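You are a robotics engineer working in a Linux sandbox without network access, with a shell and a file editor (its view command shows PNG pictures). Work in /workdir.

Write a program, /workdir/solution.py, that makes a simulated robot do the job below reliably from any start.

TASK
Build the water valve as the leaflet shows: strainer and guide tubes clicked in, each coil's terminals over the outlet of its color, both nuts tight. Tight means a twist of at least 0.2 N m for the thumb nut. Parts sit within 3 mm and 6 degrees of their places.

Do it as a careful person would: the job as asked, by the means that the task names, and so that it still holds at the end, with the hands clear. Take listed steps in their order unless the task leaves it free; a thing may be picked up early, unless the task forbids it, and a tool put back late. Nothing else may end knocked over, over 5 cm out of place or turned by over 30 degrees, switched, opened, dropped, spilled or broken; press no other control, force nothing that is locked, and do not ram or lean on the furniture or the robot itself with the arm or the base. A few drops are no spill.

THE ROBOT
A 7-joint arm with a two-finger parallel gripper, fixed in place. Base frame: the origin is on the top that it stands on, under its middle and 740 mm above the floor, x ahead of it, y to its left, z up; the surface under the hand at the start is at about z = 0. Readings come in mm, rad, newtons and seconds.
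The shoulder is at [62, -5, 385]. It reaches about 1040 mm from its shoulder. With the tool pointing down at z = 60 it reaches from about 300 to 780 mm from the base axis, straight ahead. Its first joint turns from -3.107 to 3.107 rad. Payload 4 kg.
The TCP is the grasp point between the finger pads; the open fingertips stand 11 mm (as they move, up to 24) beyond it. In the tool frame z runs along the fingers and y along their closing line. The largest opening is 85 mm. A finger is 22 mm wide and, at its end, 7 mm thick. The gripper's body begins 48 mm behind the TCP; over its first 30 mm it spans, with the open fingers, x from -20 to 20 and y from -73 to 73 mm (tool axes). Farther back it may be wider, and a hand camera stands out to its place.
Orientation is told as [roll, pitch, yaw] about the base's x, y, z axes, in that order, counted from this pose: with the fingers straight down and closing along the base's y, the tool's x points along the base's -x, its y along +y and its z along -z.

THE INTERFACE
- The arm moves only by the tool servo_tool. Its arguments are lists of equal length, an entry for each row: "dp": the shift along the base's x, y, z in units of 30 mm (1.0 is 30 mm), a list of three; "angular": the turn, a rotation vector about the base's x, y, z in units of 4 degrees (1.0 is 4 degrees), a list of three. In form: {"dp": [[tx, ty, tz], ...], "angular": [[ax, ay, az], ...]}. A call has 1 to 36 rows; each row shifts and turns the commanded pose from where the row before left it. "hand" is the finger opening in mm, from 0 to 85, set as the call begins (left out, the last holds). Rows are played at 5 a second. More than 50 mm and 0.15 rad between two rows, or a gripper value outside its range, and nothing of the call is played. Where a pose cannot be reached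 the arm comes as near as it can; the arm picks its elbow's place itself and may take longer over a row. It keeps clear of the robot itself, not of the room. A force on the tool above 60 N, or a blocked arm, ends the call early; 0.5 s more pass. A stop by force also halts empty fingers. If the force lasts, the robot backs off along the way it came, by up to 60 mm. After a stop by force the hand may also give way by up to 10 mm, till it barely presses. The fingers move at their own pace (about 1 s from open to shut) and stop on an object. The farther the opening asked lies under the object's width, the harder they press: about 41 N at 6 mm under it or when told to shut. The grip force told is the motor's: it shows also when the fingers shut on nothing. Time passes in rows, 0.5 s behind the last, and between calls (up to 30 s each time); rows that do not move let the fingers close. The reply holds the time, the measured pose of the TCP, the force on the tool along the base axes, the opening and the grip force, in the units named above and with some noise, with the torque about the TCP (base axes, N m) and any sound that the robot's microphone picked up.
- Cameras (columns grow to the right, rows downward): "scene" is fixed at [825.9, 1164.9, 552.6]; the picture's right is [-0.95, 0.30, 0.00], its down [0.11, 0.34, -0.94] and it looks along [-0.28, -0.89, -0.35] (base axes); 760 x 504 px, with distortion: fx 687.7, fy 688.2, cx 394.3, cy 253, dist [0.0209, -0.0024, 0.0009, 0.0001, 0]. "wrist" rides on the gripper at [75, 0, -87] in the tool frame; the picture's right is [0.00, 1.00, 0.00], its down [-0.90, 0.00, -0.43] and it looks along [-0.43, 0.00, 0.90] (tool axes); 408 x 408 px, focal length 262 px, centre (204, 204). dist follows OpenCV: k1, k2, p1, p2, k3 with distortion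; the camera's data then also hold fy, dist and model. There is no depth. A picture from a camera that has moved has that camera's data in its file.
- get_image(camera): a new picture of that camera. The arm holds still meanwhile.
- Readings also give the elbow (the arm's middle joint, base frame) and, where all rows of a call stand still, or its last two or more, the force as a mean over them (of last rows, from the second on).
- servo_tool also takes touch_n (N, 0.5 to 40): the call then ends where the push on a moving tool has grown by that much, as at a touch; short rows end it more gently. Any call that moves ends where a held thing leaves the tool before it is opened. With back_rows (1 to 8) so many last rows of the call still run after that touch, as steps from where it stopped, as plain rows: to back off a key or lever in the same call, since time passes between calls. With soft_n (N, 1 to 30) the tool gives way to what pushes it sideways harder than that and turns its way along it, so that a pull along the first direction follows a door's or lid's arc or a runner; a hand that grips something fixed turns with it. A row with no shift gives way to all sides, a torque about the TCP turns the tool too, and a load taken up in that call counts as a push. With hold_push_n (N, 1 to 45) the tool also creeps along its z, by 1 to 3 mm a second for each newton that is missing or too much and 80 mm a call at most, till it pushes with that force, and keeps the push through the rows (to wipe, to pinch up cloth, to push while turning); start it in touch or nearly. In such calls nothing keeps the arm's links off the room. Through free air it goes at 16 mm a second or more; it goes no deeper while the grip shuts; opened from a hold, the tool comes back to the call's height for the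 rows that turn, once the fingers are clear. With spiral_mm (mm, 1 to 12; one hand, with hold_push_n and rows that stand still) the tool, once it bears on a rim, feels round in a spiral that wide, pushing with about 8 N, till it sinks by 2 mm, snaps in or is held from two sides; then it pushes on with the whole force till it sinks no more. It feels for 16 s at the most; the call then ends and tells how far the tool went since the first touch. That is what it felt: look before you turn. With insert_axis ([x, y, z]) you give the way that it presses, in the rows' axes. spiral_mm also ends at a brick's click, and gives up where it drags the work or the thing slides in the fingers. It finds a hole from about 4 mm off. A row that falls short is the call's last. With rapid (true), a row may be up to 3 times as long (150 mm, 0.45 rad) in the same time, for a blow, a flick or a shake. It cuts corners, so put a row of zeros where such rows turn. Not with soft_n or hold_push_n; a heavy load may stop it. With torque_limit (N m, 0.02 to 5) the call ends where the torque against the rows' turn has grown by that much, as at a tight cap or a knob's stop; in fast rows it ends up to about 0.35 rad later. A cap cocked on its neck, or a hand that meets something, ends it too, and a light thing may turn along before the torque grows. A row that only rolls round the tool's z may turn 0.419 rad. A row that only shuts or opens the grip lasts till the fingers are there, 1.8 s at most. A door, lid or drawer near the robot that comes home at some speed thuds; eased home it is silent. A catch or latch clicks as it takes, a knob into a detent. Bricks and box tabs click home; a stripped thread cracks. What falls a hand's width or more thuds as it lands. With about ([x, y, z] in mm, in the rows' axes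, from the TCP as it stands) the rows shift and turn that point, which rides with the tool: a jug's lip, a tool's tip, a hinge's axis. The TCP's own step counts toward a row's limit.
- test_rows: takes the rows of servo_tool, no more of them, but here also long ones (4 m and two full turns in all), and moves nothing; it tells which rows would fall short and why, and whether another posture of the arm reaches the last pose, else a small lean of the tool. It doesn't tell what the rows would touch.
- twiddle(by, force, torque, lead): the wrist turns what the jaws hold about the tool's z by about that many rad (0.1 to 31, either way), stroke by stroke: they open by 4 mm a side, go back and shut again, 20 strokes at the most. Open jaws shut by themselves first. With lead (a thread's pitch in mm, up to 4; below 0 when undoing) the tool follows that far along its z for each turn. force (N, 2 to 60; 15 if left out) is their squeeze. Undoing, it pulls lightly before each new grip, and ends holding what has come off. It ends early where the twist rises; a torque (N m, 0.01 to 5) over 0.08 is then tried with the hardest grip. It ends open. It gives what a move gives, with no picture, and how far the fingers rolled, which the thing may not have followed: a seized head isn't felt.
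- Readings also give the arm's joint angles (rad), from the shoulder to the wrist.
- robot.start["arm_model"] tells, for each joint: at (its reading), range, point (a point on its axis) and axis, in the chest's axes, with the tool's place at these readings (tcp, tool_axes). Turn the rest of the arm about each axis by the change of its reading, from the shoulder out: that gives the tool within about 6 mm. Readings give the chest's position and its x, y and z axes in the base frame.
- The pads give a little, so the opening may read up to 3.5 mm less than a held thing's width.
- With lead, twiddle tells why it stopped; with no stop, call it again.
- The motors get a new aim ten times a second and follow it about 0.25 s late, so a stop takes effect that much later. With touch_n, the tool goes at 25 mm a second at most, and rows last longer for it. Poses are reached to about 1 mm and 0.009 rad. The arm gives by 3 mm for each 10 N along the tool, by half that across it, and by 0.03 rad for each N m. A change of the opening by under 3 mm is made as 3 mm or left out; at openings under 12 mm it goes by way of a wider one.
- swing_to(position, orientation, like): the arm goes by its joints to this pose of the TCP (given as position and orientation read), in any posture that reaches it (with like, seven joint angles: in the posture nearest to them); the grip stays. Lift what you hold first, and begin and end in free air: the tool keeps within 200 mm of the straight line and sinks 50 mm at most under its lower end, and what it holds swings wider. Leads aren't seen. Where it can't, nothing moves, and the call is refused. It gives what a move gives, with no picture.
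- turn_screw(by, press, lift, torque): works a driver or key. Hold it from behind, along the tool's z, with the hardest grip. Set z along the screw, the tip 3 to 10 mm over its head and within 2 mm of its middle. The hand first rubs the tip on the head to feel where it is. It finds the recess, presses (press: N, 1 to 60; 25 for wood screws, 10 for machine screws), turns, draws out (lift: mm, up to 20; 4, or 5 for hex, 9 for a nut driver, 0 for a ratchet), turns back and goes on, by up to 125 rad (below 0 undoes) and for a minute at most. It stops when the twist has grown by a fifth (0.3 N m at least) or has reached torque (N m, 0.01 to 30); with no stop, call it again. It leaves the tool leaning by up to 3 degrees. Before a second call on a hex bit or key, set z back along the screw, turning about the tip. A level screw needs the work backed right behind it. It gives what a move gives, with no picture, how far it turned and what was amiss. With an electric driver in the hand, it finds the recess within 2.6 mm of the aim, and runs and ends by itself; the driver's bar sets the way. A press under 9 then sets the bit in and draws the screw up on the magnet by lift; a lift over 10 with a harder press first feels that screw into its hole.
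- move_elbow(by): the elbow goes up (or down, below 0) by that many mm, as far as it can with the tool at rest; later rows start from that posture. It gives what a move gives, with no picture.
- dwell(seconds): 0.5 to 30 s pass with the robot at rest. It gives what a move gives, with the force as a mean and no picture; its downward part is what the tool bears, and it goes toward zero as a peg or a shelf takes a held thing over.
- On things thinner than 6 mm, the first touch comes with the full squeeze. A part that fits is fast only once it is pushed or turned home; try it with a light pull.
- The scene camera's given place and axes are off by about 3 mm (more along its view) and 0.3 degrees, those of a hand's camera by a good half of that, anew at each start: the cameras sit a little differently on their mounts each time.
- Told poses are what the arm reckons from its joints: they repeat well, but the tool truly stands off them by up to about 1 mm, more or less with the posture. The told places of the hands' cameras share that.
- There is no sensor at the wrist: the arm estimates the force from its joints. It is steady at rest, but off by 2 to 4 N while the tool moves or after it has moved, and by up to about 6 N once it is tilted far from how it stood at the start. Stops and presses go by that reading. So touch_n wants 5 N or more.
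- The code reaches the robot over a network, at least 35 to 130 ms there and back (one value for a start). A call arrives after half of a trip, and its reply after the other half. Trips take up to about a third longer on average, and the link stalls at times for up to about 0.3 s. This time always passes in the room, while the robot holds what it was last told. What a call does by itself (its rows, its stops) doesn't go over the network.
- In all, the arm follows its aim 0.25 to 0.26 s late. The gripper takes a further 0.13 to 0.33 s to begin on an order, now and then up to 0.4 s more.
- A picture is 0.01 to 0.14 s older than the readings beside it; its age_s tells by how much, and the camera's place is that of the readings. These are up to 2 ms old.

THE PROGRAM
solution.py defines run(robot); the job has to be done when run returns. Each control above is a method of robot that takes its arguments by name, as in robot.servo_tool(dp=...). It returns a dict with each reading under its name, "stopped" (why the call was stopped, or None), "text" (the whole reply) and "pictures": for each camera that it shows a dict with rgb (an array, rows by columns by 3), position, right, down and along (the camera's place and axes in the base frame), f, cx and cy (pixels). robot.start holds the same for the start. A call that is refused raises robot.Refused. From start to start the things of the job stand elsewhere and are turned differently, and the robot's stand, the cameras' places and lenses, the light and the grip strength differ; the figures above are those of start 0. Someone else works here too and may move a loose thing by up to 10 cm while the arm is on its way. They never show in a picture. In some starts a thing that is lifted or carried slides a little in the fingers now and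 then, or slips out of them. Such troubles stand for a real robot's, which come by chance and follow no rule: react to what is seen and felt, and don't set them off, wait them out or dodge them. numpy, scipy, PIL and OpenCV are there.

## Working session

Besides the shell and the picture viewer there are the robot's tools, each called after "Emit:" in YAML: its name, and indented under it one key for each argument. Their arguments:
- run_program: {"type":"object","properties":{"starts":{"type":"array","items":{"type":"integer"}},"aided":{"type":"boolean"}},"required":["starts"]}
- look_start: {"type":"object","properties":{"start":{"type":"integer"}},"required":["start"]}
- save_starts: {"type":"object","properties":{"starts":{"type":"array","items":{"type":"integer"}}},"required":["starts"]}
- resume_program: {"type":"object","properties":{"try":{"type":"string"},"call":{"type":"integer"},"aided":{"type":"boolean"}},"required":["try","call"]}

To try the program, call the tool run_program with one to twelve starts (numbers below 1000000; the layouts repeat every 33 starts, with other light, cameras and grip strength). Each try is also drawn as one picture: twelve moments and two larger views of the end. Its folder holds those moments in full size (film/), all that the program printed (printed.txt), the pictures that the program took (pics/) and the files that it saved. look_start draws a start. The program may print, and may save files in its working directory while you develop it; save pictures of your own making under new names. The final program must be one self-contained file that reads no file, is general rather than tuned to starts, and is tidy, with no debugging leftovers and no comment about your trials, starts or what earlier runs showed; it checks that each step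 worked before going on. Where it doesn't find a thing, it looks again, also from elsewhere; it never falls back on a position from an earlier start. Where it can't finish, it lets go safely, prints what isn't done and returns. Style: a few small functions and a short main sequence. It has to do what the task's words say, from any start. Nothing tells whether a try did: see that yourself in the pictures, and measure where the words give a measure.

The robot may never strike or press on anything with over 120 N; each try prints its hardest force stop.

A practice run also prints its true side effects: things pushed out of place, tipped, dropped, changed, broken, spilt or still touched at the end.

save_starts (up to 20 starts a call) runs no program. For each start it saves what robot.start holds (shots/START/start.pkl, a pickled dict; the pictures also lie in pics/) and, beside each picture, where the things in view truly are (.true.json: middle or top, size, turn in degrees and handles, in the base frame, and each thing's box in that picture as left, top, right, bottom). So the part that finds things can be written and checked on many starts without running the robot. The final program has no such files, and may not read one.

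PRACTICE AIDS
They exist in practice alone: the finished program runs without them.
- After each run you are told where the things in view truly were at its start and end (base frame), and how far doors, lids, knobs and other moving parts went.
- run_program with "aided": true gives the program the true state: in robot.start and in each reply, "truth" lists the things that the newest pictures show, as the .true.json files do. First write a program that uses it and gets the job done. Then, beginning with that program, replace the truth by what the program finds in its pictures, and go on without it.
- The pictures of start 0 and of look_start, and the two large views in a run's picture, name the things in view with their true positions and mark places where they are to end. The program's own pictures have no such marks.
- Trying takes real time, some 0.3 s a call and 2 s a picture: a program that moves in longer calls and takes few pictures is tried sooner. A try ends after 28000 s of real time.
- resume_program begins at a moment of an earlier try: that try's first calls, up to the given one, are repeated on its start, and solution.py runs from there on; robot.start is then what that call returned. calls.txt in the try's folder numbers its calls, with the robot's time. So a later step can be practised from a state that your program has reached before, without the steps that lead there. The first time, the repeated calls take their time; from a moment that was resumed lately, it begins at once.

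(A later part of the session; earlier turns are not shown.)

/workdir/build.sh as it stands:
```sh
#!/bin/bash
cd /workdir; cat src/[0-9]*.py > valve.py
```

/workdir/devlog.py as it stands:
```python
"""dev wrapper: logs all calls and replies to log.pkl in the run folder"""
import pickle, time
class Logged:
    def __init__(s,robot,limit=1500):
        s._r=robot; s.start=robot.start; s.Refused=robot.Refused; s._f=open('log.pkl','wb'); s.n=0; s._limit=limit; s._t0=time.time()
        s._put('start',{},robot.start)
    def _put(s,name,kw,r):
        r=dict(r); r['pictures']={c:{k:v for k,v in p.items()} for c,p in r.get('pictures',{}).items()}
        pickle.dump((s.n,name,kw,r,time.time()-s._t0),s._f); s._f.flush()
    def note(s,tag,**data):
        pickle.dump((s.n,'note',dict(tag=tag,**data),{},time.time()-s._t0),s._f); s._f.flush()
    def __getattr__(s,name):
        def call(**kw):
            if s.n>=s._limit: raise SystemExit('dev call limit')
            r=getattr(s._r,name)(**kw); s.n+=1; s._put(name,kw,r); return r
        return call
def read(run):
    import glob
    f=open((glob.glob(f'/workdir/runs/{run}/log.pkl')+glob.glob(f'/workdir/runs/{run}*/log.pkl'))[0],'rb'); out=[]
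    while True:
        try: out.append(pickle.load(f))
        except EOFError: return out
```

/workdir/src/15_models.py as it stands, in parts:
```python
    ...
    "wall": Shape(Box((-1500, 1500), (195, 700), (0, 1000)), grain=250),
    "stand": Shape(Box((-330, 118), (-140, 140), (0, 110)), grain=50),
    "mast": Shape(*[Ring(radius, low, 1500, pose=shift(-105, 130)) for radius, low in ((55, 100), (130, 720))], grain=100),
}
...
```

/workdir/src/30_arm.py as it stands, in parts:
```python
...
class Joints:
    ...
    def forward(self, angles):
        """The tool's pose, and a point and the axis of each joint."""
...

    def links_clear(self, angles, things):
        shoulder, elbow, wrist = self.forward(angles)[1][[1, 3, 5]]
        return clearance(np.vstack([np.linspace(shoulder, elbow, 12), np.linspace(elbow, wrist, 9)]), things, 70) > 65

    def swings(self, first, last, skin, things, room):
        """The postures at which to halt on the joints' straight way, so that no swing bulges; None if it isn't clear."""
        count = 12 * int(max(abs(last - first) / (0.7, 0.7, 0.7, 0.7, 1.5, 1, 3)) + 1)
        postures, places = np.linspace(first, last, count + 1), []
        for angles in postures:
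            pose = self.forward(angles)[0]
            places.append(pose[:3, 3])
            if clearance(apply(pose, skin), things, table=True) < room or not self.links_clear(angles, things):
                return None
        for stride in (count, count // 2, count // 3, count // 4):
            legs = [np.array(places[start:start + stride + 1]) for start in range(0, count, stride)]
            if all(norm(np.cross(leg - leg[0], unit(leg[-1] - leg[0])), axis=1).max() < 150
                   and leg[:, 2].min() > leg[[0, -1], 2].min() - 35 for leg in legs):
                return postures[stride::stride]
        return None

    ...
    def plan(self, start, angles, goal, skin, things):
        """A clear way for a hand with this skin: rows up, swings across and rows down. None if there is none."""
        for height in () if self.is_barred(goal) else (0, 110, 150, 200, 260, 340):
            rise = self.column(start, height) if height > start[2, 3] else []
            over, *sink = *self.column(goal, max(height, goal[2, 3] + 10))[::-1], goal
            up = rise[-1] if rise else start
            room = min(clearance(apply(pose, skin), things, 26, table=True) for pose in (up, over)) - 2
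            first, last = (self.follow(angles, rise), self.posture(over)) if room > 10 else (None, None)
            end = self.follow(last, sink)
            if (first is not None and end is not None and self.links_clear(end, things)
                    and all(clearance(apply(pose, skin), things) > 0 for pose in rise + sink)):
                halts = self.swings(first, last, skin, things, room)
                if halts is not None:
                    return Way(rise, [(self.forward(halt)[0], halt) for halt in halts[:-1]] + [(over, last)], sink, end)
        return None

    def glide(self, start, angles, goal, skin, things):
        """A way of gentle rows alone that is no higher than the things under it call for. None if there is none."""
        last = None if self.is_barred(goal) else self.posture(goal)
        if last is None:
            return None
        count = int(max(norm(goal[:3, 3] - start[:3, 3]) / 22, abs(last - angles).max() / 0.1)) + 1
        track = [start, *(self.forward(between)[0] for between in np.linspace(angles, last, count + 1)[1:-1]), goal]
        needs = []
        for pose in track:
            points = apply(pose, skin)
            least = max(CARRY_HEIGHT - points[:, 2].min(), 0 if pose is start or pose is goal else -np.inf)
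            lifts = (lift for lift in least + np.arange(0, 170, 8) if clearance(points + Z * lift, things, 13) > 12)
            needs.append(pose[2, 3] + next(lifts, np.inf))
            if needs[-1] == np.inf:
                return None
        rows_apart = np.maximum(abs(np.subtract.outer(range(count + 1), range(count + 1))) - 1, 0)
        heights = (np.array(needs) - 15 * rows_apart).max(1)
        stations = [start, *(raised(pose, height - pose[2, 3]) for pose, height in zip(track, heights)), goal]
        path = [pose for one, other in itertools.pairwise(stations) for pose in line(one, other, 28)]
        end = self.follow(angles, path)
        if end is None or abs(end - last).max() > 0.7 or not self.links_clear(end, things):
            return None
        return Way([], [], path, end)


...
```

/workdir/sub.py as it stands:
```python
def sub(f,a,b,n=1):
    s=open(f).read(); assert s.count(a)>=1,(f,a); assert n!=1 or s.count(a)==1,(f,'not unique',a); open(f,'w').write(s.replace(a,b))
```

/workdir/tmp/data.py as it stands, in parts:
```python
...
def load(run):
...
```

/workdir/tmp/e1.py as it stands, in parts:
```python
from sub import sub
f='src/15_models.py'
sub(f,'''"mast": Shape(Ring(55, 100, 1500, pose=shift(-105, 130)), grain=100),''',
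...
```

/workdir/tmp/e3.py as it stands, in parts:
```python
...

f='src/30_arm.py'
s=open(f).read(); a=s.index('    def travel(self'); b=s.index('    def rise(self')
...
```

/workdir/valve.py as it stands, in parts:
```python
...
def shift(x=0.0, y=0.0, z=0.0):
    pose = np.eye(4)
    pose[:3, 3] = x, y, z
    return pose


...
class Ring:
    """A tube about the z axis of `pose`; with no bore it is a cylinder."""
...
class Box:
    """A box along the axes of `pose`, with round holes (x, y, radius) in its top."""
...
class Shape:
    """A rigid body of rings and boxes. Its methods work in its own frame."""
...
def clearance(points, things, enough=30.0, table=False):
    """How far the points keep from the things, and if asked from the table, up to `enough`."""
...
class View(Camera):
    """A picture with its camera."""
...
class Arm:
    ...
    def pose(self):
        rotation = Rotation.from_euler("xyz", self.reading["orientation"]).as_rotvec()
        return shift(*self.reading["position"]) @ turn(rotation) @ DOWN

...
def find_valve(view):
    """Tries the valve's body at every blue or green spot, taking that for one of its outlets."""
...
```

```bash
cd /workdir; cat src/60_survey.py src/70_work.py src/80_main.py
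```

```text
# ---------------------------------------------------------------- looking round

def overhead(arm, point, height, spin):
    """The tool straight down at a height over a point, spun from where the last joint is at its middle."""
    return shift(*point[:2], height) @ turn(Z * (heading(point - arm.joints.shoulder) + spin + np.pi)) @ DOWN


def go_to_any(arm, poses, things):
    """Takes the empty hand to the first of the poses that it can get to, and opens it wide there."""
    ways = (arm.plan(pose, hand_skin(arm.width), things) for pose in poses
            if arm.joints.within_reach(pose) and clearance(apply(pose, hand_skin(85)), things) > 12)
    arm.travel(next(filter(None, ways), None), hand=85)


def wide_views(arm):
    """Pictures of the whole table: the fixed camera's and the hand's, at first from where it is and then from elsewhere."""
    yield View(arm.robot.start["pictures"]["scene"])
    yield arm.view(arm.robot.start["pictures"]["wrist"])
    for bearing in rad([0, 35, -35, -70, 65]):
        point = arm.joints.shoulder + apply(turn(Z * bearing), X * 370)
        with contextlib.suppress(Trouble):
            go_to_any(arm, [overhead(arm, point, 350, spin) for spin in (2.6, -2.6)], [Thing("mast", np.eye(4))])
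        yield View(arm.robot.get_image(camera="scene")["pictures"]["scene"])
        yield arm.view()


def find_room(arm):
    """The valve and the leaflet, roughly."""
    valve = None
    for view in wide_views(arm):
        valve = find_valve(view) or valve
        leaflet = valve and find_beside(valve, "leaflet", (0, 195), view)
        if leaflet:
            return valve, leaflet
    raise Hopeless("the valve and its leaflet were not found")


def set_up(arm):
    """Finds the valve and the leaflet, and learns from the valve how the hand's camera truly sits."""
    valve, leaflet = find_room(arm)
    things, views, fits = Bench(valve, leaflet).things, [], []
    away = valve.middle - arm.joints.shoulder
    over = arm.joints.shoulder + away * max(1, 280 / norm(away[:2]))
    for spin in np.array([2, 0, -2, -1, 1]) * np.sign(arm.angles[6]):
        if len(fits) < 3:
            with contextlib.suppress(Trouble):
                go_to_any(arm, [overhead(arm, over, height, spin) for height in (150, 200)], things)
                views.append(arm.view())
                guesses = best_shifts([valve.moved(0, Z * yaw) for yaw in rad([-2, 0, 2])], views[-1], square(16, 1.5))
                fits += filter(None, [clearest(guesses[:2], views[-1], slack(5, 5, yaw=3))])
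    if not fits:
        raise Hopeless("the hand's camera does not show the valve")
    middle = fits[0].moved(np.mean([fit.middle for fit in fits], axis=0) - fits[0].middle)
    close, arm.offset = refine(middle, views, slack(10, 10, yaw=3), reaches=(5, 3, 2, 1.5, 1.5, 1.5),
                               mount=slack(2, 2, 2, 0.3, 0.3, 0.3))
    bench = Bench(close, Thing("leaflet", close.pose @ inv(valve.pose) @ leaflet.pose))
    views = [view.at(view.pose @ arm.offset) for view in views]
    table = [bench.cells[(bench.coverage(view) > 0.5) & (bench.floor(bench.cells) == 0)] * (1, 1, 0) for view in views]
    arm.wood = np.median(np.vstack([sample(view.chroma, view.project(points)) for view, points in zip(views, table)]), 0)
    for view in views:
        view.tell_paints(arm.wood)
        bench.take_in(view)
    return bench


def survey(arm, bench, done):
    """Takes pictures where most of the field is still unseen, till `done`, which is told how much the next would show."""
    poses = [overhead(arm, point, 230 if near > 300 else 140, spin)
             for point, near in zip(bench.cells[::5], bench.near[::5]) for spin in np.arange(-2.5, 2.6, 1)]
    poses = [pose for pose in poses if arm.joints.within_reach(pose)
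             and clearance(apply(pose, hand_skin(85)[::5]), bench.assembly + bench.room) > 25]
    view = arm.view()
    bench.take_in(view)
    camera = inv(arm.pose) @ view.pose
    gains = np.array([bench.coverage(view.at(pose @ camera)) for pose in poses])
    for _ in range(16):
        gain = gains @ bench.unseen
        if done(gain.max()):
            return
        best = np.argsort(-gain / [1 + way_cost(arm, arm.pose, pose) for pose in poses])[:60]
        with contextlib.suppress(Trouble):
            go_to_any(arm, [poses[i] for i in best], bench.things)
        bench.take_in(arm.view())


def all_found(bench, gain):
    return gain < 3 or gain < 14 and all(bench.missing(kind, 0.06) <= 0 for kind in PARTS)


def look_down(arm, bench, point):
    """A picture from straight above a point."""
    tools = [overhead(arm, point, 0, spin) @ turn(Y * lean) for spin in np.arange(-2.75, 2.8, 0.5) for lean in (0, 0.25, 0.5)]
    tools = [shift(*point + Z * 180 - apply(tool, arm.eye)) @ tool for tool in tools]
    go_to_any(arm, sorted(tools, key=lambda tool: way_cost(arm, arm.pose, tool)), bench.things)
    return arm.view()


def side_views(arm, bench, point):
    """Close pictures of a point of the valve, from one side after another."""
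    for spin in np.array([2.4, 0.8, -0.8, -2.4]) * np.sign(arm.angles[6]):
        tools = [overhead(arm, point, height, spin) @ turn(Y * lean) for height in (135, 180) for lean in (0, 0.3, -0.3)]
        with contextlib.suppress(Trouble):
            go_to_any(arm, tools, bench.things)
            yield arm.view()


def relocate(bench, part, view, yaws=range(-12, 13, 4)):
    """The part as a close picture shows it, or None where it is not about its place."""
    others = bench.besides(part)
    view = view.without([thing for thing in bench.assembly if thing is not part])
    guesses = [part.moved(0, Z * yaw) for yaw in rad(yaws if has_heading(part) else [0])]
    guesses = best_shifts(guesses, view, square(9, 1), others)[:2]
    plays = [(slack(2, 2, 2, 5, 5, 5), 0.06)]
    if part.tilt < 0.02:
        plays.append((slack(2, 2, 0.3, yaw=4 * has_heading(part)), 0))
    fits = [(refine(guess, [view], play, others)[0], doubt) for guess in guesses for play, doubt in plays]
    if part.kind in bench.fallen:
        fits += [(fit, 0.05) for fit in bench.search(view, part.kind, view.project(part.middle))
                 if not any(overlap(fit, thing) for thing in bench.assembly if thing is not part)]
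    gains = {}
    for fit, doubt in fits:
        fit.score = match(fit, view, others)[0]
        gains[fit] = (fit.score - doubt - 0.2) * edge_scores(fit, view, others)[2]
    found = max(gains, key=gains.get, default=None)
    return found if found and found.score > 0.7 * PARTS[part.kind].least else None


def find_in_hand(bench, part, tool, view, squash):
    """The held part as the picture shows it. It may have slid or tipped between the pads, and a soft one is squashed."""
    axes, rated, view = tool[:3, :3].T, [], view.without(bench.assembly)
    pinched = inv(part.pose) @ tool @ np.diag([1, squash, 1, 1]) @ inv(tool) @ part.pose
    slides = np.array([(x, 0, z) for x in np.arange(-5, 5.1, 0.5) for z in range(-2, 9, 2)])
    for pitch in range(-15, 16, 3):
        guess = Thing(part.kind, part.pose @ pinched).moved(0, axes[1] * rad(pitch))
        scores, _, count = edge_scores(guess, view, bench.things, slides @ axes)
        scores = scores - (abs(slides) @ (0.15, 0, 0.2) + 0.2 * abs(pitch)) / np.sqrt(count + 1)
        rated.append((scores.max(), guess.moved(slides[scores.argmax()] @ axes)))
    play = np.vstack([slack(0.7, 0.3, 0.3, 0.3, 0.7) @ np.kron(np.eye(2), axes),
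                      np.append(0 * Z, part.pose[:3, 2] * (0.1 if "coil" in part.kind else 0.01 * has_heading(part)))])
    found = refine(max(rated, key=lambda pair: pair[0])[1], [view], play, bench.things, (5, 3, 2, 1.5, 1.5))[0]
    found, blur = Thing(part.kind, found.pose @ inv(pinched)), 0.5 + 4 * (1 - squash)
    return found.moved(-axes[0] * np.clip((found.middle - part.middle) @ axes[0], -blur, blur))


# ---------------------------------------------------------------- handling parts

def check_place(bench, part, view, **options):
    """Sets a part's pose right by a close picture. True if the part is there and has hardly moved."""
    found = relocate(bench, part, view, **options)
    same = found and norm(found.middle - part.middle) < 6 and norm(rotation_between(part.pose, found.pose)) < 0.25
    if found:
        bench.forget(part)
        part.pose = found.pose
        bench.add(part)
    else:
        print(f"the {part.kind} is not where it was seen")
        bench.lose(part)
    bench.take_in(view)
    return same


def approach(arm, bench, part, move):
    """Goes to the part and looks at it closely. True if it lies as the move was planned for."""
    arm.travel(move.way, hand=move.grip.opening)
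    return (check_place(bench, part, arm.view(), **{"yaws": [0]} if "coil" in part.kind else {})
            and room_cost(part.pose @ move.grip.take, move.grip.width, move.grip.opening, bench.besides(part)) < np.inf)


def take(arm, bench, part, grip):
    """Closes the fingers on the part, and notes the grip as it came out."""
    goal = part.pose @ grip.take
    arm.move(goal @ shift(z=12 - BACK))
    if arm.move(goal, touch_n=8):
        arm.move(raised(arm.pose, 1.5))
    arrived = norm(arm.pose[:3, 3] - goal[:3, 3]) < 6
    for _ in range(2):
        if arrived and not arm.holds:
            arm.set_fingers(max(grip.width - 6, 0))
    if not arm.holds or arm.width > grip.width + 2:
        let_go(arm, grip)
        bench.lose(part)
        raise Trouble(f"the fingers did not close on the {part.kind}")
    off = inv(goal) @ arm.pose
    tool = grip.tool @ shift(off[0, 3], 0, off[2, 3]) @ turn(Y * rotation_between(np.eye(4), off)[1])
    arm.load = part.kind, grip._replace(tool=tool)
    bench.forget(part)


def let_go(arm, grip):
    arm.load = None
    arm.set_fingers(grip.width + 9)
    arm.move(arm.pose @ shift(z=-BACK))


def drag(arm, bench, part):
    """Pulls a part out of a tight spot with the shut fingertips."""
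    plan = plan_drag(arm, bench, part)
    if not plan:
        bench.lose(part)
        raise Trouble(f"there is no way to get at the {part.kind}")
    arm.travel(plan.way, hand=30)
    before = part.middle
    if check_place(bench, part, arm.view()):
        tool = shift(*part.middle - before) @ plan.tool
        arm.set_fingers(0)
        arm.move(raised(tool, 8))
        arm.move(raised(tool, -5), touch_n=5)
        arm.move(raised(arm.pose, min(0.3 * (arm.reading["ft_force"][2] - 6), 0)))
        arm.move(shift(*plan.pull) @ arm.pose, touch_n=20)
        arm.move(raised(arm.pose, 8))
        arm.move(arm.pose @ shift(z=-BACK))
        bench.forget(part)
        bench.lose(part.moved(plan.pull))
        bench.fallen.add(part.kind)


def carry(arm, bench, places, height):
    """Takes the held part to the best of the places, and stays this high over it. Gives that place."""
    options = itertools.islice(roomy(arm, arm.pose, arm.load[1], places, bench.things), 12)
    place, way = plan_carry(arm, arm.pose, arm.angles, *arm.load, options, height, bench.things) or (None, None)
    arm.travel(way)
    return place


def sight(arm, bench):
    """Learns from a picture how the part now sits in the fingers. Gives the picture."""
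    (kind, grip), view = arm.load, arm.view()
    part = find_in_hand(bench, arm.held, arm.pose, view, min(1, (arm.width + 1) / grip.width))
    arm.load = kind, grip._replace(tool=inv(part.pose) @ arm.pose)
    return view


def set_down(arm, bench, places):
    place = carry(arm, bench, places, HOVER)
    sight(arm, bench)
    kind, grip = arm.load
    goal = place @ grip.rest @ grip.tool
    arm.move(raised(goal, -3), touch_n=6)
    bench.add(Thing(kind, shift(*arm.pose[:2, 3] - goal[:2, 3]) @ place @ grip.rest))
    let_go(arm, grip)


# ---------------------------------------------------------------- building

def seat(arm, kind, goal):
    """Lowers the held part into its place. True if it went in, and with a snap where it has to click."""
    def above():
        return arm.pose[2, 3] - goal[2, 3] - PROUD.get(kind, 0)

    arm.heard = ""
    arm.move(raised(goal, -4 if kind == "plunger" else -1), touch_n=7)
    DEV("lowered", arm, goal)
    if above() > 2.5:
        arm.press(10, spiral_mm=2.5)
        DEV("spiral", arm, goal)
    if kind not in ("strainer", "tube") or above() > 2.5:
        return {"plunger": -2.8, "nut": -4}.get(kind, -6) < above() <= 2.5
    for options in ({}, {"spiral_mm": 2.5}, {}):
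        if "snap" not in arm.heard:
            arm.press(45, **options)
            DEV("pressed", arm, goal)
    return "snap" in arm.heard


def fit(arm, bench, step, places):
    """Puts the held part into the valve and looks whether it sits right. A nut that is held upright is not let go."""
    place = carry(arm, bench, places, step.entry + HOVER)
    for _ in range(3):
        view = sight(arm, bench)
        others = [arm.held, *bench.built.values(), *bench.loose]
        valve = refine(bench.valve, [view], slack(1.5, 1.5, 1, 0.2, 0.2, 0.3), others)[0]
        grip = arm.load[1]
        goal = valve.pose @ inv(bench.valve.pose) @ place @ grip.tool
        if room_cost(raised(goal, 3), grip.width, grip.width + 5, bench.things) == np.inf:
            raise Trouble(f"the {step.kind} has slid too far in the fingers")
        arm.move(raised(goal, step.entry + 3))
        if seat(arm, step.kind, goal):
            bench.built[step], arm.load = Thing(step.kind, place), None
            if step.kind != "nut" or lean_of(arm.pose) > 0.035:
                let_go(arm, grip)
            if step.kind not in PROUD:
                inspect(arm, bench, [step], [arm.view()])
            return
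        arm.move(raised(goal, step.entry + HOVER))
    raise Trouble(f"the {step.kind} does not go home")


def sits(part, found):
    """Whether a part was found at its place, with a margin on what the task allows."""
    rotation = rotation_between(part.pose, found.pose)
    return (norm(found.middle - part.middle) < 2.8 and found.tilt < rad(5)
            and (not has_heading(part) or abs(rotation[2]) < rad(3)))


def inspect(arm, bench, steps, views=()):
    """Looks whether the parts of these steps sit in their places. Those that don't count as loose again."""
    doubts = {step: [] for step in steps}
    for view in itertools.chain(views, side_views(arm, bench, apply(bench.valve.pose, steps[0].place))):
        for step in list(doubts):
            found = relocate(bench, bench.built[step], view)
            if found and found.score > min(0.45, 0.9 * PARTS[step.kind].least) and sits(bench.built[step], found):
                del doubts[step]
            elif found:
                doubts[step].append(found)
        if not doubts:
            return
    for step, sightings in doubts.items():
        found = max(sightings, key=lambda found: found.score, default=None)
        if not found:
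            print(f"the {step.kind} is not in its place")
            bench.lose(bench.built.pop(step))
            bench.fallen.add(step.kind)
        elif not sits(bench.built[step], found):
            print(f"the {bench.built.pop(step).kind} does not sit right")
            bench.add(found)


def uncovered(bench):
    """The steps whose parts sit loosely in the valve with nothing over them."""
    steps = [step for step in STEPS if step in bench.built]
    return [step for index, step in enumerate(steps) if step.kind not in PROUD and not any(
        later.place[0] == step.place[0] or "yoke" in (step.kind, later.kind) for later in steps[index + 1:])]


def best_arc(arm, bench, nut):
    """The longest run of tool poses that goes clockwise round the nut with reach and room."""
    hold, runs = HOLDS["nut"][0], []

    def usable(pose):
        return (arm.joints.within_reach(pose) and arm.joints.posture(pose) is not None
                and room_cost(pose, hold.width, hold.width + 12, bench.besides(nut)) < np.inf)

    for lean in rad([0, -20, 20, -30, 30]):
        tool = pinch(hold, lean, ((0, 0, 1, 0),), 0)[0]
        poses = [nut.pose @ turn(-Z * spin) @ tool for spin in rad(range(0, 720, 6))]
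        runs += [list(run) for good, run in itertools.groupby(poses, usable) if good]
        if runs and not lean:
            break
    longest = max(runs, key=len, default=[])
    return longest[max(0, len(longest) // 2 - 12):][:24]


def turn_by_strokes(arm, arc):
    """Turns a nut with a leaning hand, to and fro along the arc. True once two strokes running have met the twist."""
    width, stalled = HOLDS["nut"][0].width, False
    for stroke in range(600 // len(arc)):
        level = [raised(pose, PROUD["nut"] * max(0.5 - stroke * len(arc) / 720, 0)) for pose in arc]
        arm.move(level[0])
        arm.set_fingers(width - 6)
        stopped = arm.play([raised(pose, -0.02 * row) for row, pose in enumerate(level[1:])], level[0], torque_limit=TIGHT)
        reached = int(np.argmin([norm(rotation_between(arm.pose, pose)) for pose in arc]))
        DEV("stroke %d/%d M%s" % (reached, len(arc), arm.reading["moment"]), arm, level[reached])
        arm.set_fingers(width + 12)
        if stopped and stalled and reached < 6:
            return True
        stalled = stopped
        arm.play(level[reached::-1], level[reached])
    return False


def twiddle(arm):
    """Turns a nut with the wrist. True once the twist has risen."""
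    for _ in range(4):
        if "twist" in (arm.call("twiddle", by=31, force=20, torque=TIGHT, lead=1) or ""):
            return True
    return False


def tighten(arm, bench, step):
    """Screws down a nut that sits on its stud, and looks whether it has run down. The hand may still be holding it."""
    nut = bench.built[step]
    if not arm.holds:
        arc = best_arc(arm, bench, nut)
        if len(arc) < 4:
            raise Hopeless("there is no room to turn the nut")
        start = raised(arc[0] if lean_of(arc[0]) > 0.1 else arc[len(arc) // 2], PROUD["nut"] / 2)
        arm.travel(arm.plan(start @ shift(z=-BACK), hand_skin(36), bench.things), hand=36)
        arm.move(start)
    tight = twiddle(arm) if lean_of(arm.pose) < 0.1 else turn_by_strokes(arm, arc)
    arm.move(arm.pose @ shift(z=-BACK))
    view = arm.view()
    low, high = (edge_scores(nut.moved(Z * up), view, bench.besides(nut), square(1, 0.5))[0].max() for up in (0, PROUD["nut"]))
    DEV("nut low %.2f high %.2f" % (low, high), arm)
    if not tight or high > low + 0.05:
        raise Trouble("the nut is not tight yet")
    bench.tight.add(step)


def pick(arm, bench, kind):
    """The part of this kind to go for next: a clearly seen one near the valve. Lost parts are looked for first."""
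    for _ in range(3):
        if bench.missing(kind, 0.06) > 0:
            survey(arm, bench, lambda gain: gain < 2 or bench.missing(kind, 0.06) <= 0)
        parts = [part for part in bench.loose if part.kind == kind]
        if parts:
            return min(parts, key=lambda part: (-min(part.evidence, 0.1), norm(part.middle - bench.valve.middle)))
        bench.fallen.add(kind)
        bench.unseen += 0.5
    raise Hopeless(f"no {kind} was found")


def advance(arm, bench, step):
    """Fits a part for the step, or sets it down or drags it so that it is easier to fit."""
    part = pick(arm, bench, step.kind)
    if "coil" in part.kind:
        check_place(bench, part, look_down(arm, bench, part.middle), yaws=range(0, 360, 4))
    if part not in bench.loose:
        return
    fitting = plan_fitting(arm, bench, part, step)
    move = fitting or plan_layover(arm, bench, part)
    if not move:
        drag(arm, bench, part)
    elif approach(arm, bench, part, move):
        take(arm, bench, part, move.grip)
        if fitting:
            fit(arm, bench, step, move.places)
        else:
            set_down(arm, bench, move.places)


def free_hand(arm, bench):
    """Sets down what the hand still holds, or notes where to look for what it has lost."""
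    if arm.load:
        set_down(arm, bench, list(layovers(arm, bench, arm.held, 0)))
    if arm.dropped:
        bench.lose(arm.dropped)
        bench.fallen.add(arm.dropped.kind)
        arm.dropped = None
        arm.rise(arm.pose[2, 3] + 50)


def recover(arm, bench):
    """After a mishap: frees the hand, and if it was near the valve, looks what still sits there."""
    near = norm((arm.pose[:3, 3] - bench.valve.middle)[:2]) < 140
    free_hand(arm, bench)
    if near and uncovered(bench):
        inspect(arm, bench, uncovered(bench))


def open_steps(bench):
    return [step for step in STEPS if step not in bench.built or step.kind == "nut" and step not in bench.tight]


def build(arm, bench):
    """Works on the first step that is not done, till all are or one of them has had too many goes."""
    goes, shaken = collections.Counter(), False
    while open_steps(bench):
        step = open_steps(bench)[0]
        DEV(step, arm, bench)
        goes[step] += 1
        if goes[step] > 25:
            raise Hopeless(f"the {step.kind} could not be fitted")
        try:
            if shaken:
                recover(arm, bench)
            elif step in bench.built:
                tighten(arm, bench, step)
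            else:
                advance(arm, bench, step)
            shaken = False
        except Trouble as trouble:
            print(trouble)
            shaken = True


def withdraw(arm, bench):
    """Leaves the hand empty and well above the table."""
    with contextlib.suppress(Trouble):
        if bench:
            free_hand(arm, bench)
    with contextlib.suppress(Trouble):
        if arm.load:
            arm.move(raised(arm.pose, -arm.held.skin[:, 2].min()), touch_n=6)
        arm.load = None
        arm.set_fingers(min(arm.width + 12, 85))
        arm.rise(230)


def run(robot):
    arm, bench = Arm(robot), None
    try:
        bench = set_up(arm)
        survey(arm, bench, lambda gain: all_found(bench, gain))
        build(arm, bench)
    except (Trouble, Hopeless) as trouble:
        print(trouble)
    withdraw(arm, bench)
    left = open_steps(bench) if bench else STEPS
    print("not done: " + ", ".join(step.kind for step in left) if left else "the valve is built")
```

```bash
cd /workdir; cat dev.py devhooks.py replay.py sub.py; ls tmp | head -100; ls runs | tail -30; df -h /workdir | tail -1
```

```text
"""dev harness: logging, checkpoints, resume"""
import sys,time,pickle,os,traceback,glob,types,copy
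import valve as M
from valve import *
import devlog
np.set_printoptions(suppress=True,linewidth=200,precision=1)
STD=('time','position','orientation','ft_force','moment','width','finger_force','joint angles','elbow','chest position','chest axes','mean force',"joints allow a turn about the tool's z of")
R=None; F=None; last_step=None; BENCH=None
def say(*a):
    print('[%d %.0fs]'%(R.n,R.time),*a,file=F,flush=True)
def extra(r): return ' / '.join(l for l in r.get('text','').split('\n') if l.split(':')[0] not in STD)
class Robot(devlog.Logged):
    time=0; truth=()
    def _put(s,name,kw,r):
        super()._put(name,kw,r); s.time=r.get('time',s.time); s.truth=r.get('truth',s.truth)
        if R and name!='get_image' and (extra(r) or r.get('stopped')): say('   ',name,{k:v for k,v in kw.items() if k not in('dp','angular','like','position','orientation')},'->',extra(r).split('; the commanded')[0][:400])
def DEV(tag,arm,seated=None):
    global last_step,BENCH
    if isinstance(tag,Step):
        BENCH=seated
        if tag!=last_step: say('=== STEP',tag.kind,tag.place)
        if not arm.load and not arm.dropped and not arm.holds and (tag!=last_step or seated.fallen):
            arm.call('dwell',seconds=.5); checkpoint(arm,seated)
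        last_step=tag; return
    e=(arm.pose[:3,3]-seated[:3,3]) if seated is not None else ''
    say(tag,e,np.degrees(rotation_between(seated,arm.pose)) if seated is not None else '','F',arm.reading['ft_force'],'w',arm.width,arm.reading['finger_force'])
M.DEV=DEV
def T(t): return '%s%s t%.0f'%(t.kind,t.middle.round(0),np.degrees(t.tilt)) if t is not None else None
def wrapf(name,after):
    f=getattr(M,name)
    def g(*a,**k):
        t0=time.time(); r=f(*a,**k)
        try: after(r,time.time()-t0,*a,**k)
        except Exception: traceback.print_exc(file=F)
        return r
    setattr(M,name,g)
def state(arm,bench):
    return dict(offset=arm.offset,eye=arm.eye,valve=bench.valve.pose,leaflet=bench.room[0].pose,wood=arm.wood,unseen=bench.unseen,fallen=set(bench.fallen),tight=[STEPS.index(s) for s in bench.tight],
        built=[(t.kind,t.pose) for t in bench.built.values()],steps=[STEPS.index(s) for s in bench.built],guesses=[(t.kind,t.pose,t.evidence) for t in bench.guesses])
def restore(S,arm):
    arm.offset=S['offset']; b=Bench(Thing('valve',S['valve']),Thing('leaflet',S['leaflet'])); arm.wood=S['wood']
    b.unseen=S['unseen'].copy() if 'unseen' in S and len(S['unseen'])==len(b.unseen) else b.unseen*.05
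    b.fallen=set(S.get('fallen',())); b.tight={STEPS[i] for i in S.get('tight',())}
    b.built={STEPS[i]:Thing(*t) for i,t in zip(S.get('steps',range(99)),S['built'])}
    for k,p,e in S['guesses']: t=Thing(k,p); t.evidence=e; b.guesses.append(t)
    b.choose(); return b
def hooks():
    import devhooks; devhooks.install(sys.modules[__name__])
def begin(robot,limit=900):
    global R,F
    F=open('dev.txt','w'); R=Robot(robot,limit); M.print=lambda *a: say('PRINT',*a); hooks(); return R
def resumed(robot):
    """the checkpoint that fits this start, if it is a resumed one"""
    st=robot.start
    if st.get('time',0)<1: return None
    C=[(norm(np.array(S['position'])-st['position'])+abs(S['time']-st['time'])/8+100*abs(np.array(S['q'])-st['joint angles']).max(),f,S) for f in glob.glob('/workdir/runs/*/ck_*.pkl') for S in [pickle.load(open(f,'rb'))]]
    d,f,S=min(C,key=lambda c:c[0]); print('checkpoint',f[14:],round(d,1))
    if d>12: raise SystemExit('no checkpoint')
    return S
def with_model(st,S):
    pose=shift(*st['position'])@turn(Rotation.from_euler('xyz',st['orientation']).as_rotvec())@DOWN
    return {**st,**S['model'],'pictures':{'wrist':{'position':apply(pose,S.get('eye',(75,0,-87)))}}}
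def checkpoint(arm,bench):
    S=state(arm,bench); S.update(position=arm.reading['position'],q=arm.angles,time=arm.reading['time'],model={k:R.start[k] for k in('arm_model','chest position')})
    if not isinstance(R,devlog.Logged): return
    pickle.dump(S,open('ck_%04d.pkl'%R.n,'wb'))
from valve import *
def install(D):
    say,T,M=D.say,D.T,D.M
    def true(part):
        c=[t for t in getattr(D.R,'truth',()) if part.kind.split()[-1] in t['name'] and (part.kind[-4:]!='coil' or part.kind==t['name']) and 'centre' in t]
        t=min(c,key=lambda t:norm(part.middle-t['centre']),default=None)
        return '' if t is None else '| true %s t%s'%((t['centre']-part.middle).round(0),t.get('tilt'))
    def reloc(r,dt,bench,part,view,**k):
        D.R.note('relocate',kind=part.kind,before=part.pose,after=None if r is None else r.pose,cam=view.pose)
        say('relocate',T(part),'->',None if r is None else '%s %s t%.0f score %.2f'%((r.middle-part.middle).round(1),np.degrees(rotation_between(part.pose,r.pose)).round(0),np.degrees(r.tilt),match(r,view.without([t for t in bench.assembly if t is not part]),bench.besides(part))[0]),true(r or part))
    D.wrapf('relocate',reloc)
    def plan(r,dt,arm,bench,part,places,height,tilt=0,fitting=False):
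        g=r and r.grip
        say('plan',T(part),'e%.2f'%part.evidence,'fit' if fitting else 'tilt%d'%tilt,'%.0fs'%dt,g and 'lean %.0f/%.0f w%.0f/%.0f tcp%s'%(np.degrees(lean_of(part.pose@g.take)),np.degrees(lean_of(g.rest@g.tool)),g.width,g.opening,g.tool[:3,3].round(0)))
    D.wrapf('plan_move',plan)
    D.wrapf('plan_drag',lambda r,dt,arm,bench,part: say('drag',T(part),'valve frame',apply(inv(bench.valve.pose),part.middle).round(0),'%.0fs'%dt,r and ((r.pull@bench.valve.pose[:3,:3]).round(0),round(np.degrees(lean_of(r.tool))))))
    D.wrapf('survey',lambda r,dt,arm,bench,done: say('surveyed %.0fs'%dt,'missing',{k:bench.missing(k,.06) for k in PARTS if bench.missing(k,.06)},[T(p)+' e%.2f'%p.evidence for p in bench.loose if p.kind in bench.fallen]))
    def take(r,dt,arm,bench,part,grip): say('took',part.kind,'w',arm.width,'f',arm.reading['finger_force'],'off',(inv(part.pose@grip.take)@arm.pose)[:3,3].round(1))
    D.wrapf('take',take)
    f=M.sight
    def sight(arm,bench):
        kind,g=arm.load; view=f(arm,bench); tool=arm.load[1].tool; part=arm.held
        D.R.note('show',things=[(kind,part.pose)])
        say('sight',kind,'moved',(apply(inv(tool),SHAPES[kind].middle)-apply(inv(g.tool),SHAPES[kind].middle)).round(1),np.degrees(rotation_between(inv(g.tool),inv(tool))).round(1),'w',arm.width,'score %.2f'%match(part,view,bench.things)[0],true(part))
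        return view
    M.sight=sight
    t0=M.Arm.travel
    def travel(arm,way,hand=None):
        if arm.load and way:
            say('carry','swings %d top %.0f'%(len(way.swings),max(p[2,3] for p,_ in way.swings)) if way.swings else 'glide %d rows top %.0f'%(len(way.rows),max(p[2,3] for p in way.rows)))
            rng=getattr(D,'rng',None)
            if rng and not way.swings and D.drops.get(D.last_step,0)<1 and rng.random()<D.chance:
                D.drops[D.last_step]=1; n=len(way.rows); k=int(rng.integers(max(1,n-7),n)) if rng.random()<.5 else int(rng.integers(2,n))
                for i in range(0,k,36): arm.play(way.rows[i:min(k,i+36)])
                arm.dropped=arm.held; w=arm.width; arm.load=None
                say('TESTDROP',T(arm.dropped),'valve frame',apply(inv(D.BENCH.valve.pose),arm.dropped.middle).round(0))
                arm.play(way.rows[k:k+2] if k<n-4 else [arm.pose]*2,hand=min(85,w+16))
                raise Trouble('dropped for practice')
        return t0(arm,way,hand)
    M.Arm.travel=travel
"""replay a logged run offline from a checkpoint: replay(run, call) -> arm, bench"""
import sys,os,pickle,glob,types
import dev as D, valve as M, devlog
from offv import *
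class End(BaseException): pass
class Fake:
    Refused=KeyError
    def __init__(s,L,n):
        s.L={m:(name,kw,r) for m,name,kw,r,t in L if name!='note'}; s.n=n; s.start={**s.L[0][2],**s.L[n][2]}; s.time=0
    def note(s,*a,**k): pass
    def __getattr__(s,name):
        def call(**kw):
            s.n+=1
            if s.n not in s.L or s.L[s.n][0]!=name: raise End(f'{s.n} {name} vs {s.L.get(s.n,[0])[0]}')
            r=s.L[s.n][2]; s.time=r.get('time',s.time); return r
        return call
def replay(run,n=0,quiet=False):
    R=Fake(devlog.read(run),n); D.R=R; D.F=open(os.devnull,'w') if quiet else sys.stdout; 
    if not hasattr(D,'hooked'): D.hooks(); D.hooked=1
    if not n: return R,Arm(R),None
    S=pickle.load(open(f'/workdir/runs/{run}/ck_{n:04d}.pkl','rb')); R.start=D.with_model(R.start,S); arm=Arm(R); return R,arm,D.restore(S,arm)
def views(run,ck=None):
    """call number -> (arm pose, width, view) of all wrist pictures"""
    L=devlog.read(run); S=pickle.load(open(sorted(glob.glob(f'/workdir/runs/{run}/ck_*.pkl'))[0],'rb'))
    arm=Arm(types.SimpleNamespace(start=D.with_model(L[0][3],S))); arm.offset=S['offset']; out={}
    for n,name,kw,r,t in L:
        if 'position' in r: arm.reading=r
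        if 'wrist' in r.get('pictures',{}): v=arm.view(r['pictures']['wrist']); v.tell_paints(S['wood']); v.tool=arm.pose; v.width=arm.width; out[n]=v
    return out
def each_view(run,want=None):
    """yields call number, view (with .tool, .width, .truth in base frame), one at a time"""
    L=devlog.read(run); S=pickle.load(open(sorted(glob.glob(f'/workdir/runs/{run}/ck_*.pkl'))[0],'rb'))
    arm=Arm(types.SimpleNamespace(start=D.with_model(L[0][3],S))); arm.offset=S['offset']; arm.wood=S['wood']
    for n,name,kw,r,t in L:
        if 'position' in r: arm.reading=r
        if 'wrist' in r.get('pictures',{}) and (want is None or n in want):
            v=arm.view(r['pictures']['wrist']); v.tool=arm.pose; v.width=arm.width; v.truth=r.get('truth',[]); v.valve=Thing('valve',S['valve']); yield n,v
def sub(f,a,b,n=1):
    s=open(f).read(); assert s.count(a)>=1,(f,a); assert n!=1 or s.count(a)==1,(f,'not unique',a); open(f,'w').write(s.replace(a,b))
008_start16.pkl
008_start17.pkl
008_start3.pkl
008_start30.pkl
V.pkl
a.png
a1.png
b.png
c.png
c1.py
c2.py
c3.py
c4.py
c5.py
c6.py
c7.py
calls.py
d.sh
data.py
det16.pkl
det17.pkl
det3.pkl
det30.pkl
e1.py
e2.py
e3.py
e4.py
e5.py
e6.py
held.py
ins.py
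m1.png
m2.png
m_parts.py
m_valve.py
modes.json
n9.py
o1
o1.txt
o2
o2.txt
p12.py
pl.py
q1.py
r.py
rf.py
si.py
slips.py
sq.py
sv.py
t1.py
t10.py
t11.py
t12.py
t13.py
t14.py
t2.py
t3.py
t4.py
t5.py
t6.py
t7.py
t7b.py
t8.py
t9.py
t_col.py
t_hand.py
t_lay.py
t_leaf.py
t_pad.py
t_scene.py
tab.py
tab2.py
tab3.py
tri.py
undef.py
v.py
why.py
world0.pkl
world1.pkl
world10.pkl
world11.pkl
world12.pkl
world13.pkl
world14.pkl
world15.pkl
world16.pkl
world17.pkl
world18.pkl
world19.pkl
world2.pkl
world20.pkl
world21.pkl
world22.pkl
world23.pkl
world24.pkl
world25.pkl
world26.pkl
world27.pkl
world28.pkl
011_start0
012_start0
013_start0
014_start0
015_start0
016_start0
017_start0
017_start12
017_start15
017_start19
017_start2
017_start24
017_start26
017_start3
017_start30
017_start5
017_start7
017_start9
018_start34
018_start35
018_start40
018_start42
018_start45
018_start48
018_start54
018_start57
018_start59
018_start61
018_start62
018_start63
/dev/vda        252G  3.2G   79G   4% /
```

```bash
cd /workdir
cat > tmp/fix1.py <<'E'
import sys; sys.path.insert(0,'/workdir')
from sub import sub
sub('src/15_models.py','''    "stand": Shape(Box((-330, 118), (-140, 140), (0, 110)), grain=50),
    "mast": Shape(*[Ring(radius, low, 1500, pose=shift(-105, 130)) for radius, low in ((55, 100), (130, 720))], grain=100),''',
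'''    "stand": Shape(Box((-88, 124), (-134, 219), (0, 106)), grain=50),
    "mast": Shape(Ring(58, 100, 1500, pose=shift(-53, 167)), grain=100),''')
sub('src/30_arm.py','''    def links_clear(self, angles, things):
        shoulder, elbow, wrist = self.forward(angles)[1][[1, 3, 5]]
        return clearance(np.vstack([np.linspace(shoulder, elbow, 12), np.linspace(elbow, wrist, 9)]), things, 70) > 65
''','''    def link_room(self, angles, things):
        """How far the upper arm and the forearm keep from the things, as far as it matters."""
        shoulder, elbow, wrist = self.forward(angles)[1][[1, 3, 5]]
        return clearance(np.vstack([np.linspace(shoulder, elbow, 12), np.linspace(elbow, wrist, 9)]), things, 70) - 65
''')
sub('src/30_arm.py','''        postures, places = np.linspace(first, last, count + 1), []
''','''        postures, places, least = np.linspace(first, last, count + 1), [], min(0, self.link_room(first, things) - 2)
''')
sub('src/30_arm.py','''< room or not self.links_clear(angles, things):''','''< room or self.link_room(angles, things) < least:''')
sub('src/30_arm.py','''end is not None and self.links_clear(end, things)
''','''end is not None and self.link_room(end, things) > 0
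''')
sub('src/30_arm.py','''> 0.7 or not self.links_clear(end, things):''','''> 0.7 or self.link_room(end, things) < 0:''')
E
python tmp/fix1.py; grep -n "links_clear" src/*.py; cat tmp/t8.py; cat tmp/sv.py; sed -n 1,60p offv.py
```

```text
# offline planner test: every kind at every rest tilt, chained till it fits
from replay import *
import time
R,arm,b=replay('017_start3',int(sorted(glob.glob('runs/017_start3/ck_*'))[0][-8:-4]),True)
rng=np.random.default_rng(1)
for a in sys.argv[1:]:
    kind,tilt=a.split(':'); tilt=int(tilt)
    for i in range(4):
        out=[]
        while True:
            p=apply(b.valve.pose,[rng.uniform(-300,300),rng.uniform(-150,130),0])
            part=Thing(kind,shift(*p)@turn(Z*rng.uniform(0,6.3))@resting(kind,tilt)@turn(Z*rad(rng.choice([70,290,180]))))
            if clearance(part.skin,b.things)>20: break
        for k in range(5):
            b.add(part); t=time.time(); step=[s for s in STEPS if s.kind==kind][0]
            m=plan_fitting(arm,b,part,step); tag='fit'
            if not m: m=plan_layover(arm,b,part); tag=m and 'to%.0f'%np.degrees(Thing(kind,m.grip.rest).tilt)
            if m: tk=part.pose@m.grip.take
            w=m and plan_carry(arm,tk,arm.joints.follow(m.way.angles,line(tk@shift(z=-BACK),tk)),kind,m.grip,itertools.islice(roomy(arm,tk,m.grip,m.places,b.besides(part)),12),HOVER+(step.entry if tag=='fit' else 0),b.besides(part))
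            out.append('r%d %s w%s %s %s %.0fs'%(norm(part.middle),tag,m and m.grip.width,m and 'l%.0f/%.0f'%(np.degrees(lean_of(tk)),np.degrees(lean_of(m.grip.rest@m.grip.tool))),w and ('swing' if w[1].swings else 'glide%d'%len(w[1].rows)),time.time()-t)); b.forget(part)
            if tag=='fit' or not w: break
            part=Thing(kind,w[0]@(m.grip.rest if tag!='to30' else np.eye(4)))
        print(kind,tilt,out,flush=True)
# offline: feed the survey pictures of a run to a fresh bench, compare with truth
from replay import *
import time
def truthcmp(b,truth):
    out=[]; used=set()
    for t in truth.values():
        kind=next((k for k in PARTS if k.split()[-1] in t['name'] and (k[-4:]!='coil' or k==t['name'])),None)
        if kind is None or 'centre' not in t: continue
        c=[p for p in b.loose if p.kind==kind and norm(p.middle-t['centre'])<12]
        if not c: out.append('MISS %s %s'%(t['name'],apply(inv(b.valve.pose),t['centre']).round(0)))
        else:
            used.add(c[0])
            if c[0].evidence<.06: out.append('weak %s %.2f'%(t['name'],c[0].evidence))
            if norm(c[0].middle-t['centre'])>4.5 and kind!='holder': out.append('off %s %s'%(t['name'],(c[0].middle-t['centre']).round(0)))
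    out+=['GHOST %s e%.2f %s'%(p.kind,p.evidence,apply(inv(b.valve.pose),p.middle).round(0)) for p in b.loose if p not in used and p.kind!='holder']
    return out
if __name__=='__main__':
  for run in sys.argv[1:]:
    ck=sorted(glob.glob(f'runs/{run}/ck_*'))[0]; n=int(ck[-8:-4]); S=pickle.load(open(ck,'rb'))
    b=Bench(Thing('valve',S['valve']),Thing('leaflet',S['leaflet'])); truth={}; t0=time.time(); k=0
    for m,v in each_view(run,range(1,n+1)):
        b.take_in(v); k+=1
        for t in v.truth: truth[t['name'],tuple(np.round(np.array(t.get('centre',[0,0,0]))/3))]=t
    print(run,k,'views %.0fs'%(time.time()-t0),'unseen %.1f'%b.unseen.sum(),truthcmp(b,truth),flush=True)
from valve import *
import off,pickle
KIND={'diaphragm':'diaphragm','valve plunger':'plunger','guide tube':'tube','inlet strainer':'strainer','thumb nut':'nut','blue coil':'blue coil','green coil':'green coil','brown coil':'brown coil','coil yoke':'yoke'}
np.set_printoptions(suppress=True,linewidth=170,precision=2)
def true_thing(t):
    k=KIND[t['name']]
    return Thing(k,shift(*t['centre'])@turn(Z*rad(t['yaw']))@turn(X*rad(t['tilt']))@shift(0,3.6 if 'coil' in k else 0,-t['size'][2]/2))
def start(s): return pickle.load(open(f'/workdir/shots/{s}/start.pkl','rb'))
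def trues(s): return [true_thing(t) for t in off.truth(s%33) if t['name'] in KIND]
def overlay(view,things,zoom=2,step=2,gamma=.75,labels=None,colour=(255,0,255),mask=False):
    im=cv2.resize(view.rgb,None,fx=zoom,fy=zoom,interpolation=cv2.INTER_CUBIC); im=(255*np.clip(im/255,0,1)**gamma).astype(np.uint8)
    if mask:
        m=cv2.resize(view.free,None,fx=zoom,fy=zoom,interpolation=cv2.INTER_NEAREST); im[cv2.morphologyEx(m,cv2.MORPH_GRADIENT,np.ones((2,2)))>0]=(0,255,0)
    for i,t in enumerate(things):
        P,_=t.shape.outline(apply(inv(t.pose),view.eye),step*view.pixel_size(t.middle)); uv=(view.project(apply(t.pose,P))+.5)*zoom-.5
        for q in uv[(abs(uv)<5000).all(1)]: cv2.circle(im,(int(round(q[0])),int(round(q[1]))),0 if zoom<3 else 1,colour,-1)
        if labels and len(uv) and (abs(uv)<5000).all(): cv2.putText(im,labels[i],(int(uv[:,0].max()),int(uv[:,1].min())),0,.4,(0,255,255))
    return im
def pose_of(r): return shift(*r['position'])@turn(Rotation.from_euler('xyz',r['orientation']).as_rotvec())@DOWN
import devlog,types
def survey(run):
    """world things, offset and the calibrated wrist views of a logged run"""
    L=devlog.read(run); W=[kw for n,name,kw,r,t in L if name=='note' and kw['tag']=='world'][0]
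    arm=Arm(types.SimpleNamespace(start=L[0][3])); arm.offset=W['offset']; views=[]
    for n,name,kw,r,t in L:
        if 'position' in r: arm.reading=r
        if 'wrist' in r.get('pictures',{}): views.append(arm.view(r['pictures']['wrist']))
    return [Thing(*t) for t in W['things']],arm,views
```

```bash
cd /workdir; export PYTHONPATH=$PYTHONPATH:tmp; ./build.sh; cat tmp/t13.py tmp/t14.py | head -60; cat runs/018_start61/dev.txt | head; ls shots | wc -l; python - <<'E'
from replay import *
V=pickle.load(open('tmp/V.pkl','rb'))
L=devlog.read('018_start61'); st=L[0][3]
v=View(st['pictures']['scene']); f=find_valve(v); print(f.pose.round(2)); print(np.round(V[61%33],2) if not hasattr(V[61%33],'pose') else V[61%33].pose)
print([ (t['name'],t.get('centre'),t.get('yaw')) for t in st['truth']][:4])
E
```

```text
from replay import *
R,arm,_=replay('017_start3',0)
try:
    b=M.set_up(arm); print('ok',arm.offset,len(b.loose))
    M.survey(arm,b,lambda gain:all_found(b,gain))
except End as e: print('END',e)
except Trouble as e: print('TR',e)
from replay import *
rows=[]; B=Box((-86,122),(-132,217),(71,104))
for run in sorted(glob.glob('runs/01[78]_start*')):
    best=None
    for n,name,kw,r,t in devlog.read(run[5:]):
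        if 'joint angles' in r:
            p=pose_of(r); P=apply(p,hand_skin(r['width'])); d=B.distance(P); i=d.argmin()
            e=(d[i].round(),run[5:],n,P[i].round(),hand_skin(r['width'])[i].round(),"robot's body" in r['text'])
            if e[-1] and (not rows or rows[-1][1]!=e[1]): rows.append(e)
            if not e[-1] and (best is None or e[0]<best[0]): best=e
    rows.append(best)
rows.sort(key=lambda r:r[0])
for r in rows[:9]: print(*r)
[15 37s] END Hopeless("the hand's camera does not show the valve")
Traceback (most recent call last):
  File "solution.py", line 19, in run
    M.withdraw(arm,bench); print('left',len(open_steps(bench))); D.say('DONE')
                                            ~~~~~~~~~~^^^^^^^
  File "/workdir/valve.py", line 1723, in open_steps
    return [step for step in STEPS if step not in bench.built or step.kind == "nut" and step not in bench.tight]
                                                  ^^^^^^^^^^^
AttributeError: 'NoneType' object has no attribute 'built'
33
[[  0.72   0.7    0.   501.81]
 [ -0.7    0.72   0.   -71.01]
 [  0.     0.     1.     0.  ]
 [  0.     0.     0.     1.  ]]
[[   0.7     0.71    0.    526.85]
 [  -0.71    0.7     0.   -114.02]
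 [   0.      0.      1.      0.  ]
 [   0.      0.      0.      1.  ]]
[('diaphragm', [488.0, 65.0, 8.0], -69.0), ('valve plunger', [450.0, 31.0, 17.0], 42.0), ('blue coil', [442.0, -210.0, 14.0], 70.0), ('diaphragm', [372.0, 14.0, 8.0], 96.0)]
```

Emit:
save_starts:
  starts: [100,101,102,103,104,105,106,107,108,109,110,111,112,113,114,115,116,117,118,119]

```text
shots/100: start.pkl, pics/000_scene.true.json, pics/000_wrist.true.json
shots/101: start.pkl, pics/000_scene.true.json, pics/000_wrist.true.json
shots/102: start.pkl, pics/000_scene.true.json, pics/000_wrist.true.json
shots/103: start.pkl, pics/000_scene.true.json, pics/000_wrist.true.json
shots/104: start.pkl, pics/000_scene.true.json, pics/000_wrist.true.json
shots/105: start.pkl, pics/000_scene.true.json, pics/000_wrist.true.json
shots/106: start.pkl, pics/000_scene.true.json, pics/000_wrist.true.json
shots/107: start.pkl, pics/000_scene.true.json, pics/000_wrist.true.json
shots/108: start.pkl, pics/000_scene.true.json, pics/000_wrist.true.json
shots/109: start.pkl, pics/000_scene.true.json, pics/000_wrist.true.json
shots/110: start.pkl, pics/000_scene.true.json, pics/000_wrist.true.json
shots/111: start.pkl, pics/000_scene.true.json, pics/000_wrist.true.json
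shots/112: start.pkl, pics/000_scene.true.json, pics/000_wrist.true.json
shots/113: start.pkl, pics/000_scene.true.json, pics/000_wrist.true.json
shots/114: start.pkl, pics/000_scene.true.json, pics/000_wrist.true.json
shots/115: start.pkl, pics/000_scene.true.json, pics/000_wrist.true.json
shots/116: start.pkl, pics/000_scene.true.json, pics/000_wrist.true.json
shots/117: start.pkl, pics/000_scene.true.json, pics/000_wrist.true.json
shots/118: start.pkl, pics/000_scene.true.json, pics/000_wrist.true.json
shots/119: start.pkl, pics/000_scene.true.json, pics/000_wrist.true.json
```

Emit:
save_starts:
  starts: [120,121,122,123,124,125,126,127,128,129,130,131,132,133,134,135,136,137,138,139]

```text
shots/120: start.pkl, pics/000_scene.true.json, pics/000_wrist.true.json
shots/121: start.pkl, pics/000_scene.true.json, pics/000_wrist.true.json
shots/122: start.pkl, pics/000_scene.true.json, pics/000_wrist.true.json
shots/123: start.pkl, pics/000_scene.true.json, pics/000_wrist.true.json
shots/124: start.pkl, pics/000_scene.true.json, pics/000_wrist.true.json
shots/125: start.pkl, pics/000_scene.true.json, pics/000_wrist.true.json
shots/126: start.pkl, pics/000_scene.true.json, pics/000_wrist.true.json
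shots/127: start.pkl, pics/000_scene.true.json, pics/000_wrist.true.json
shots/128: start.pkl, pics/000_scene.true.json, pics/000_wrist.true.json
shots/129: start.pkl, pics/000_scene.true.json, pics/000_wrist.true.json
shots/130: start.pkl, pics/000_scene.true.json, pics/000_wrist.true.json
shots/131: start.pkl, pics/000_scene.true.json, pics/000_wrist.true.json
shots/132: start.pkl, pics/000_scene.true.json, pics/000_wrist.true.json
shots/133: start.pkl, pics/000_scene.true.json, pics/000_wrist.true.json
shots/134: start.pkl, pics/000_scene.true.json, pics/000_wrist.true.json
shots/135: start.pkl, pics/000_scene.true.json, pics/000_wrist.true.json
shots/136: start.pkl, pics/000_scene.true.json, pics/000_wrist.true.json
shots/137: start.pkl, pics/000_scene.true.json, pics/000_wrist.true.json
shots/138: start.pkl, pics/000_scene.true.json, pics/000_wrist.true.json
shots/139: start.pkl, pics/000_scene.true.json, pics/000_wrist.true.json
```

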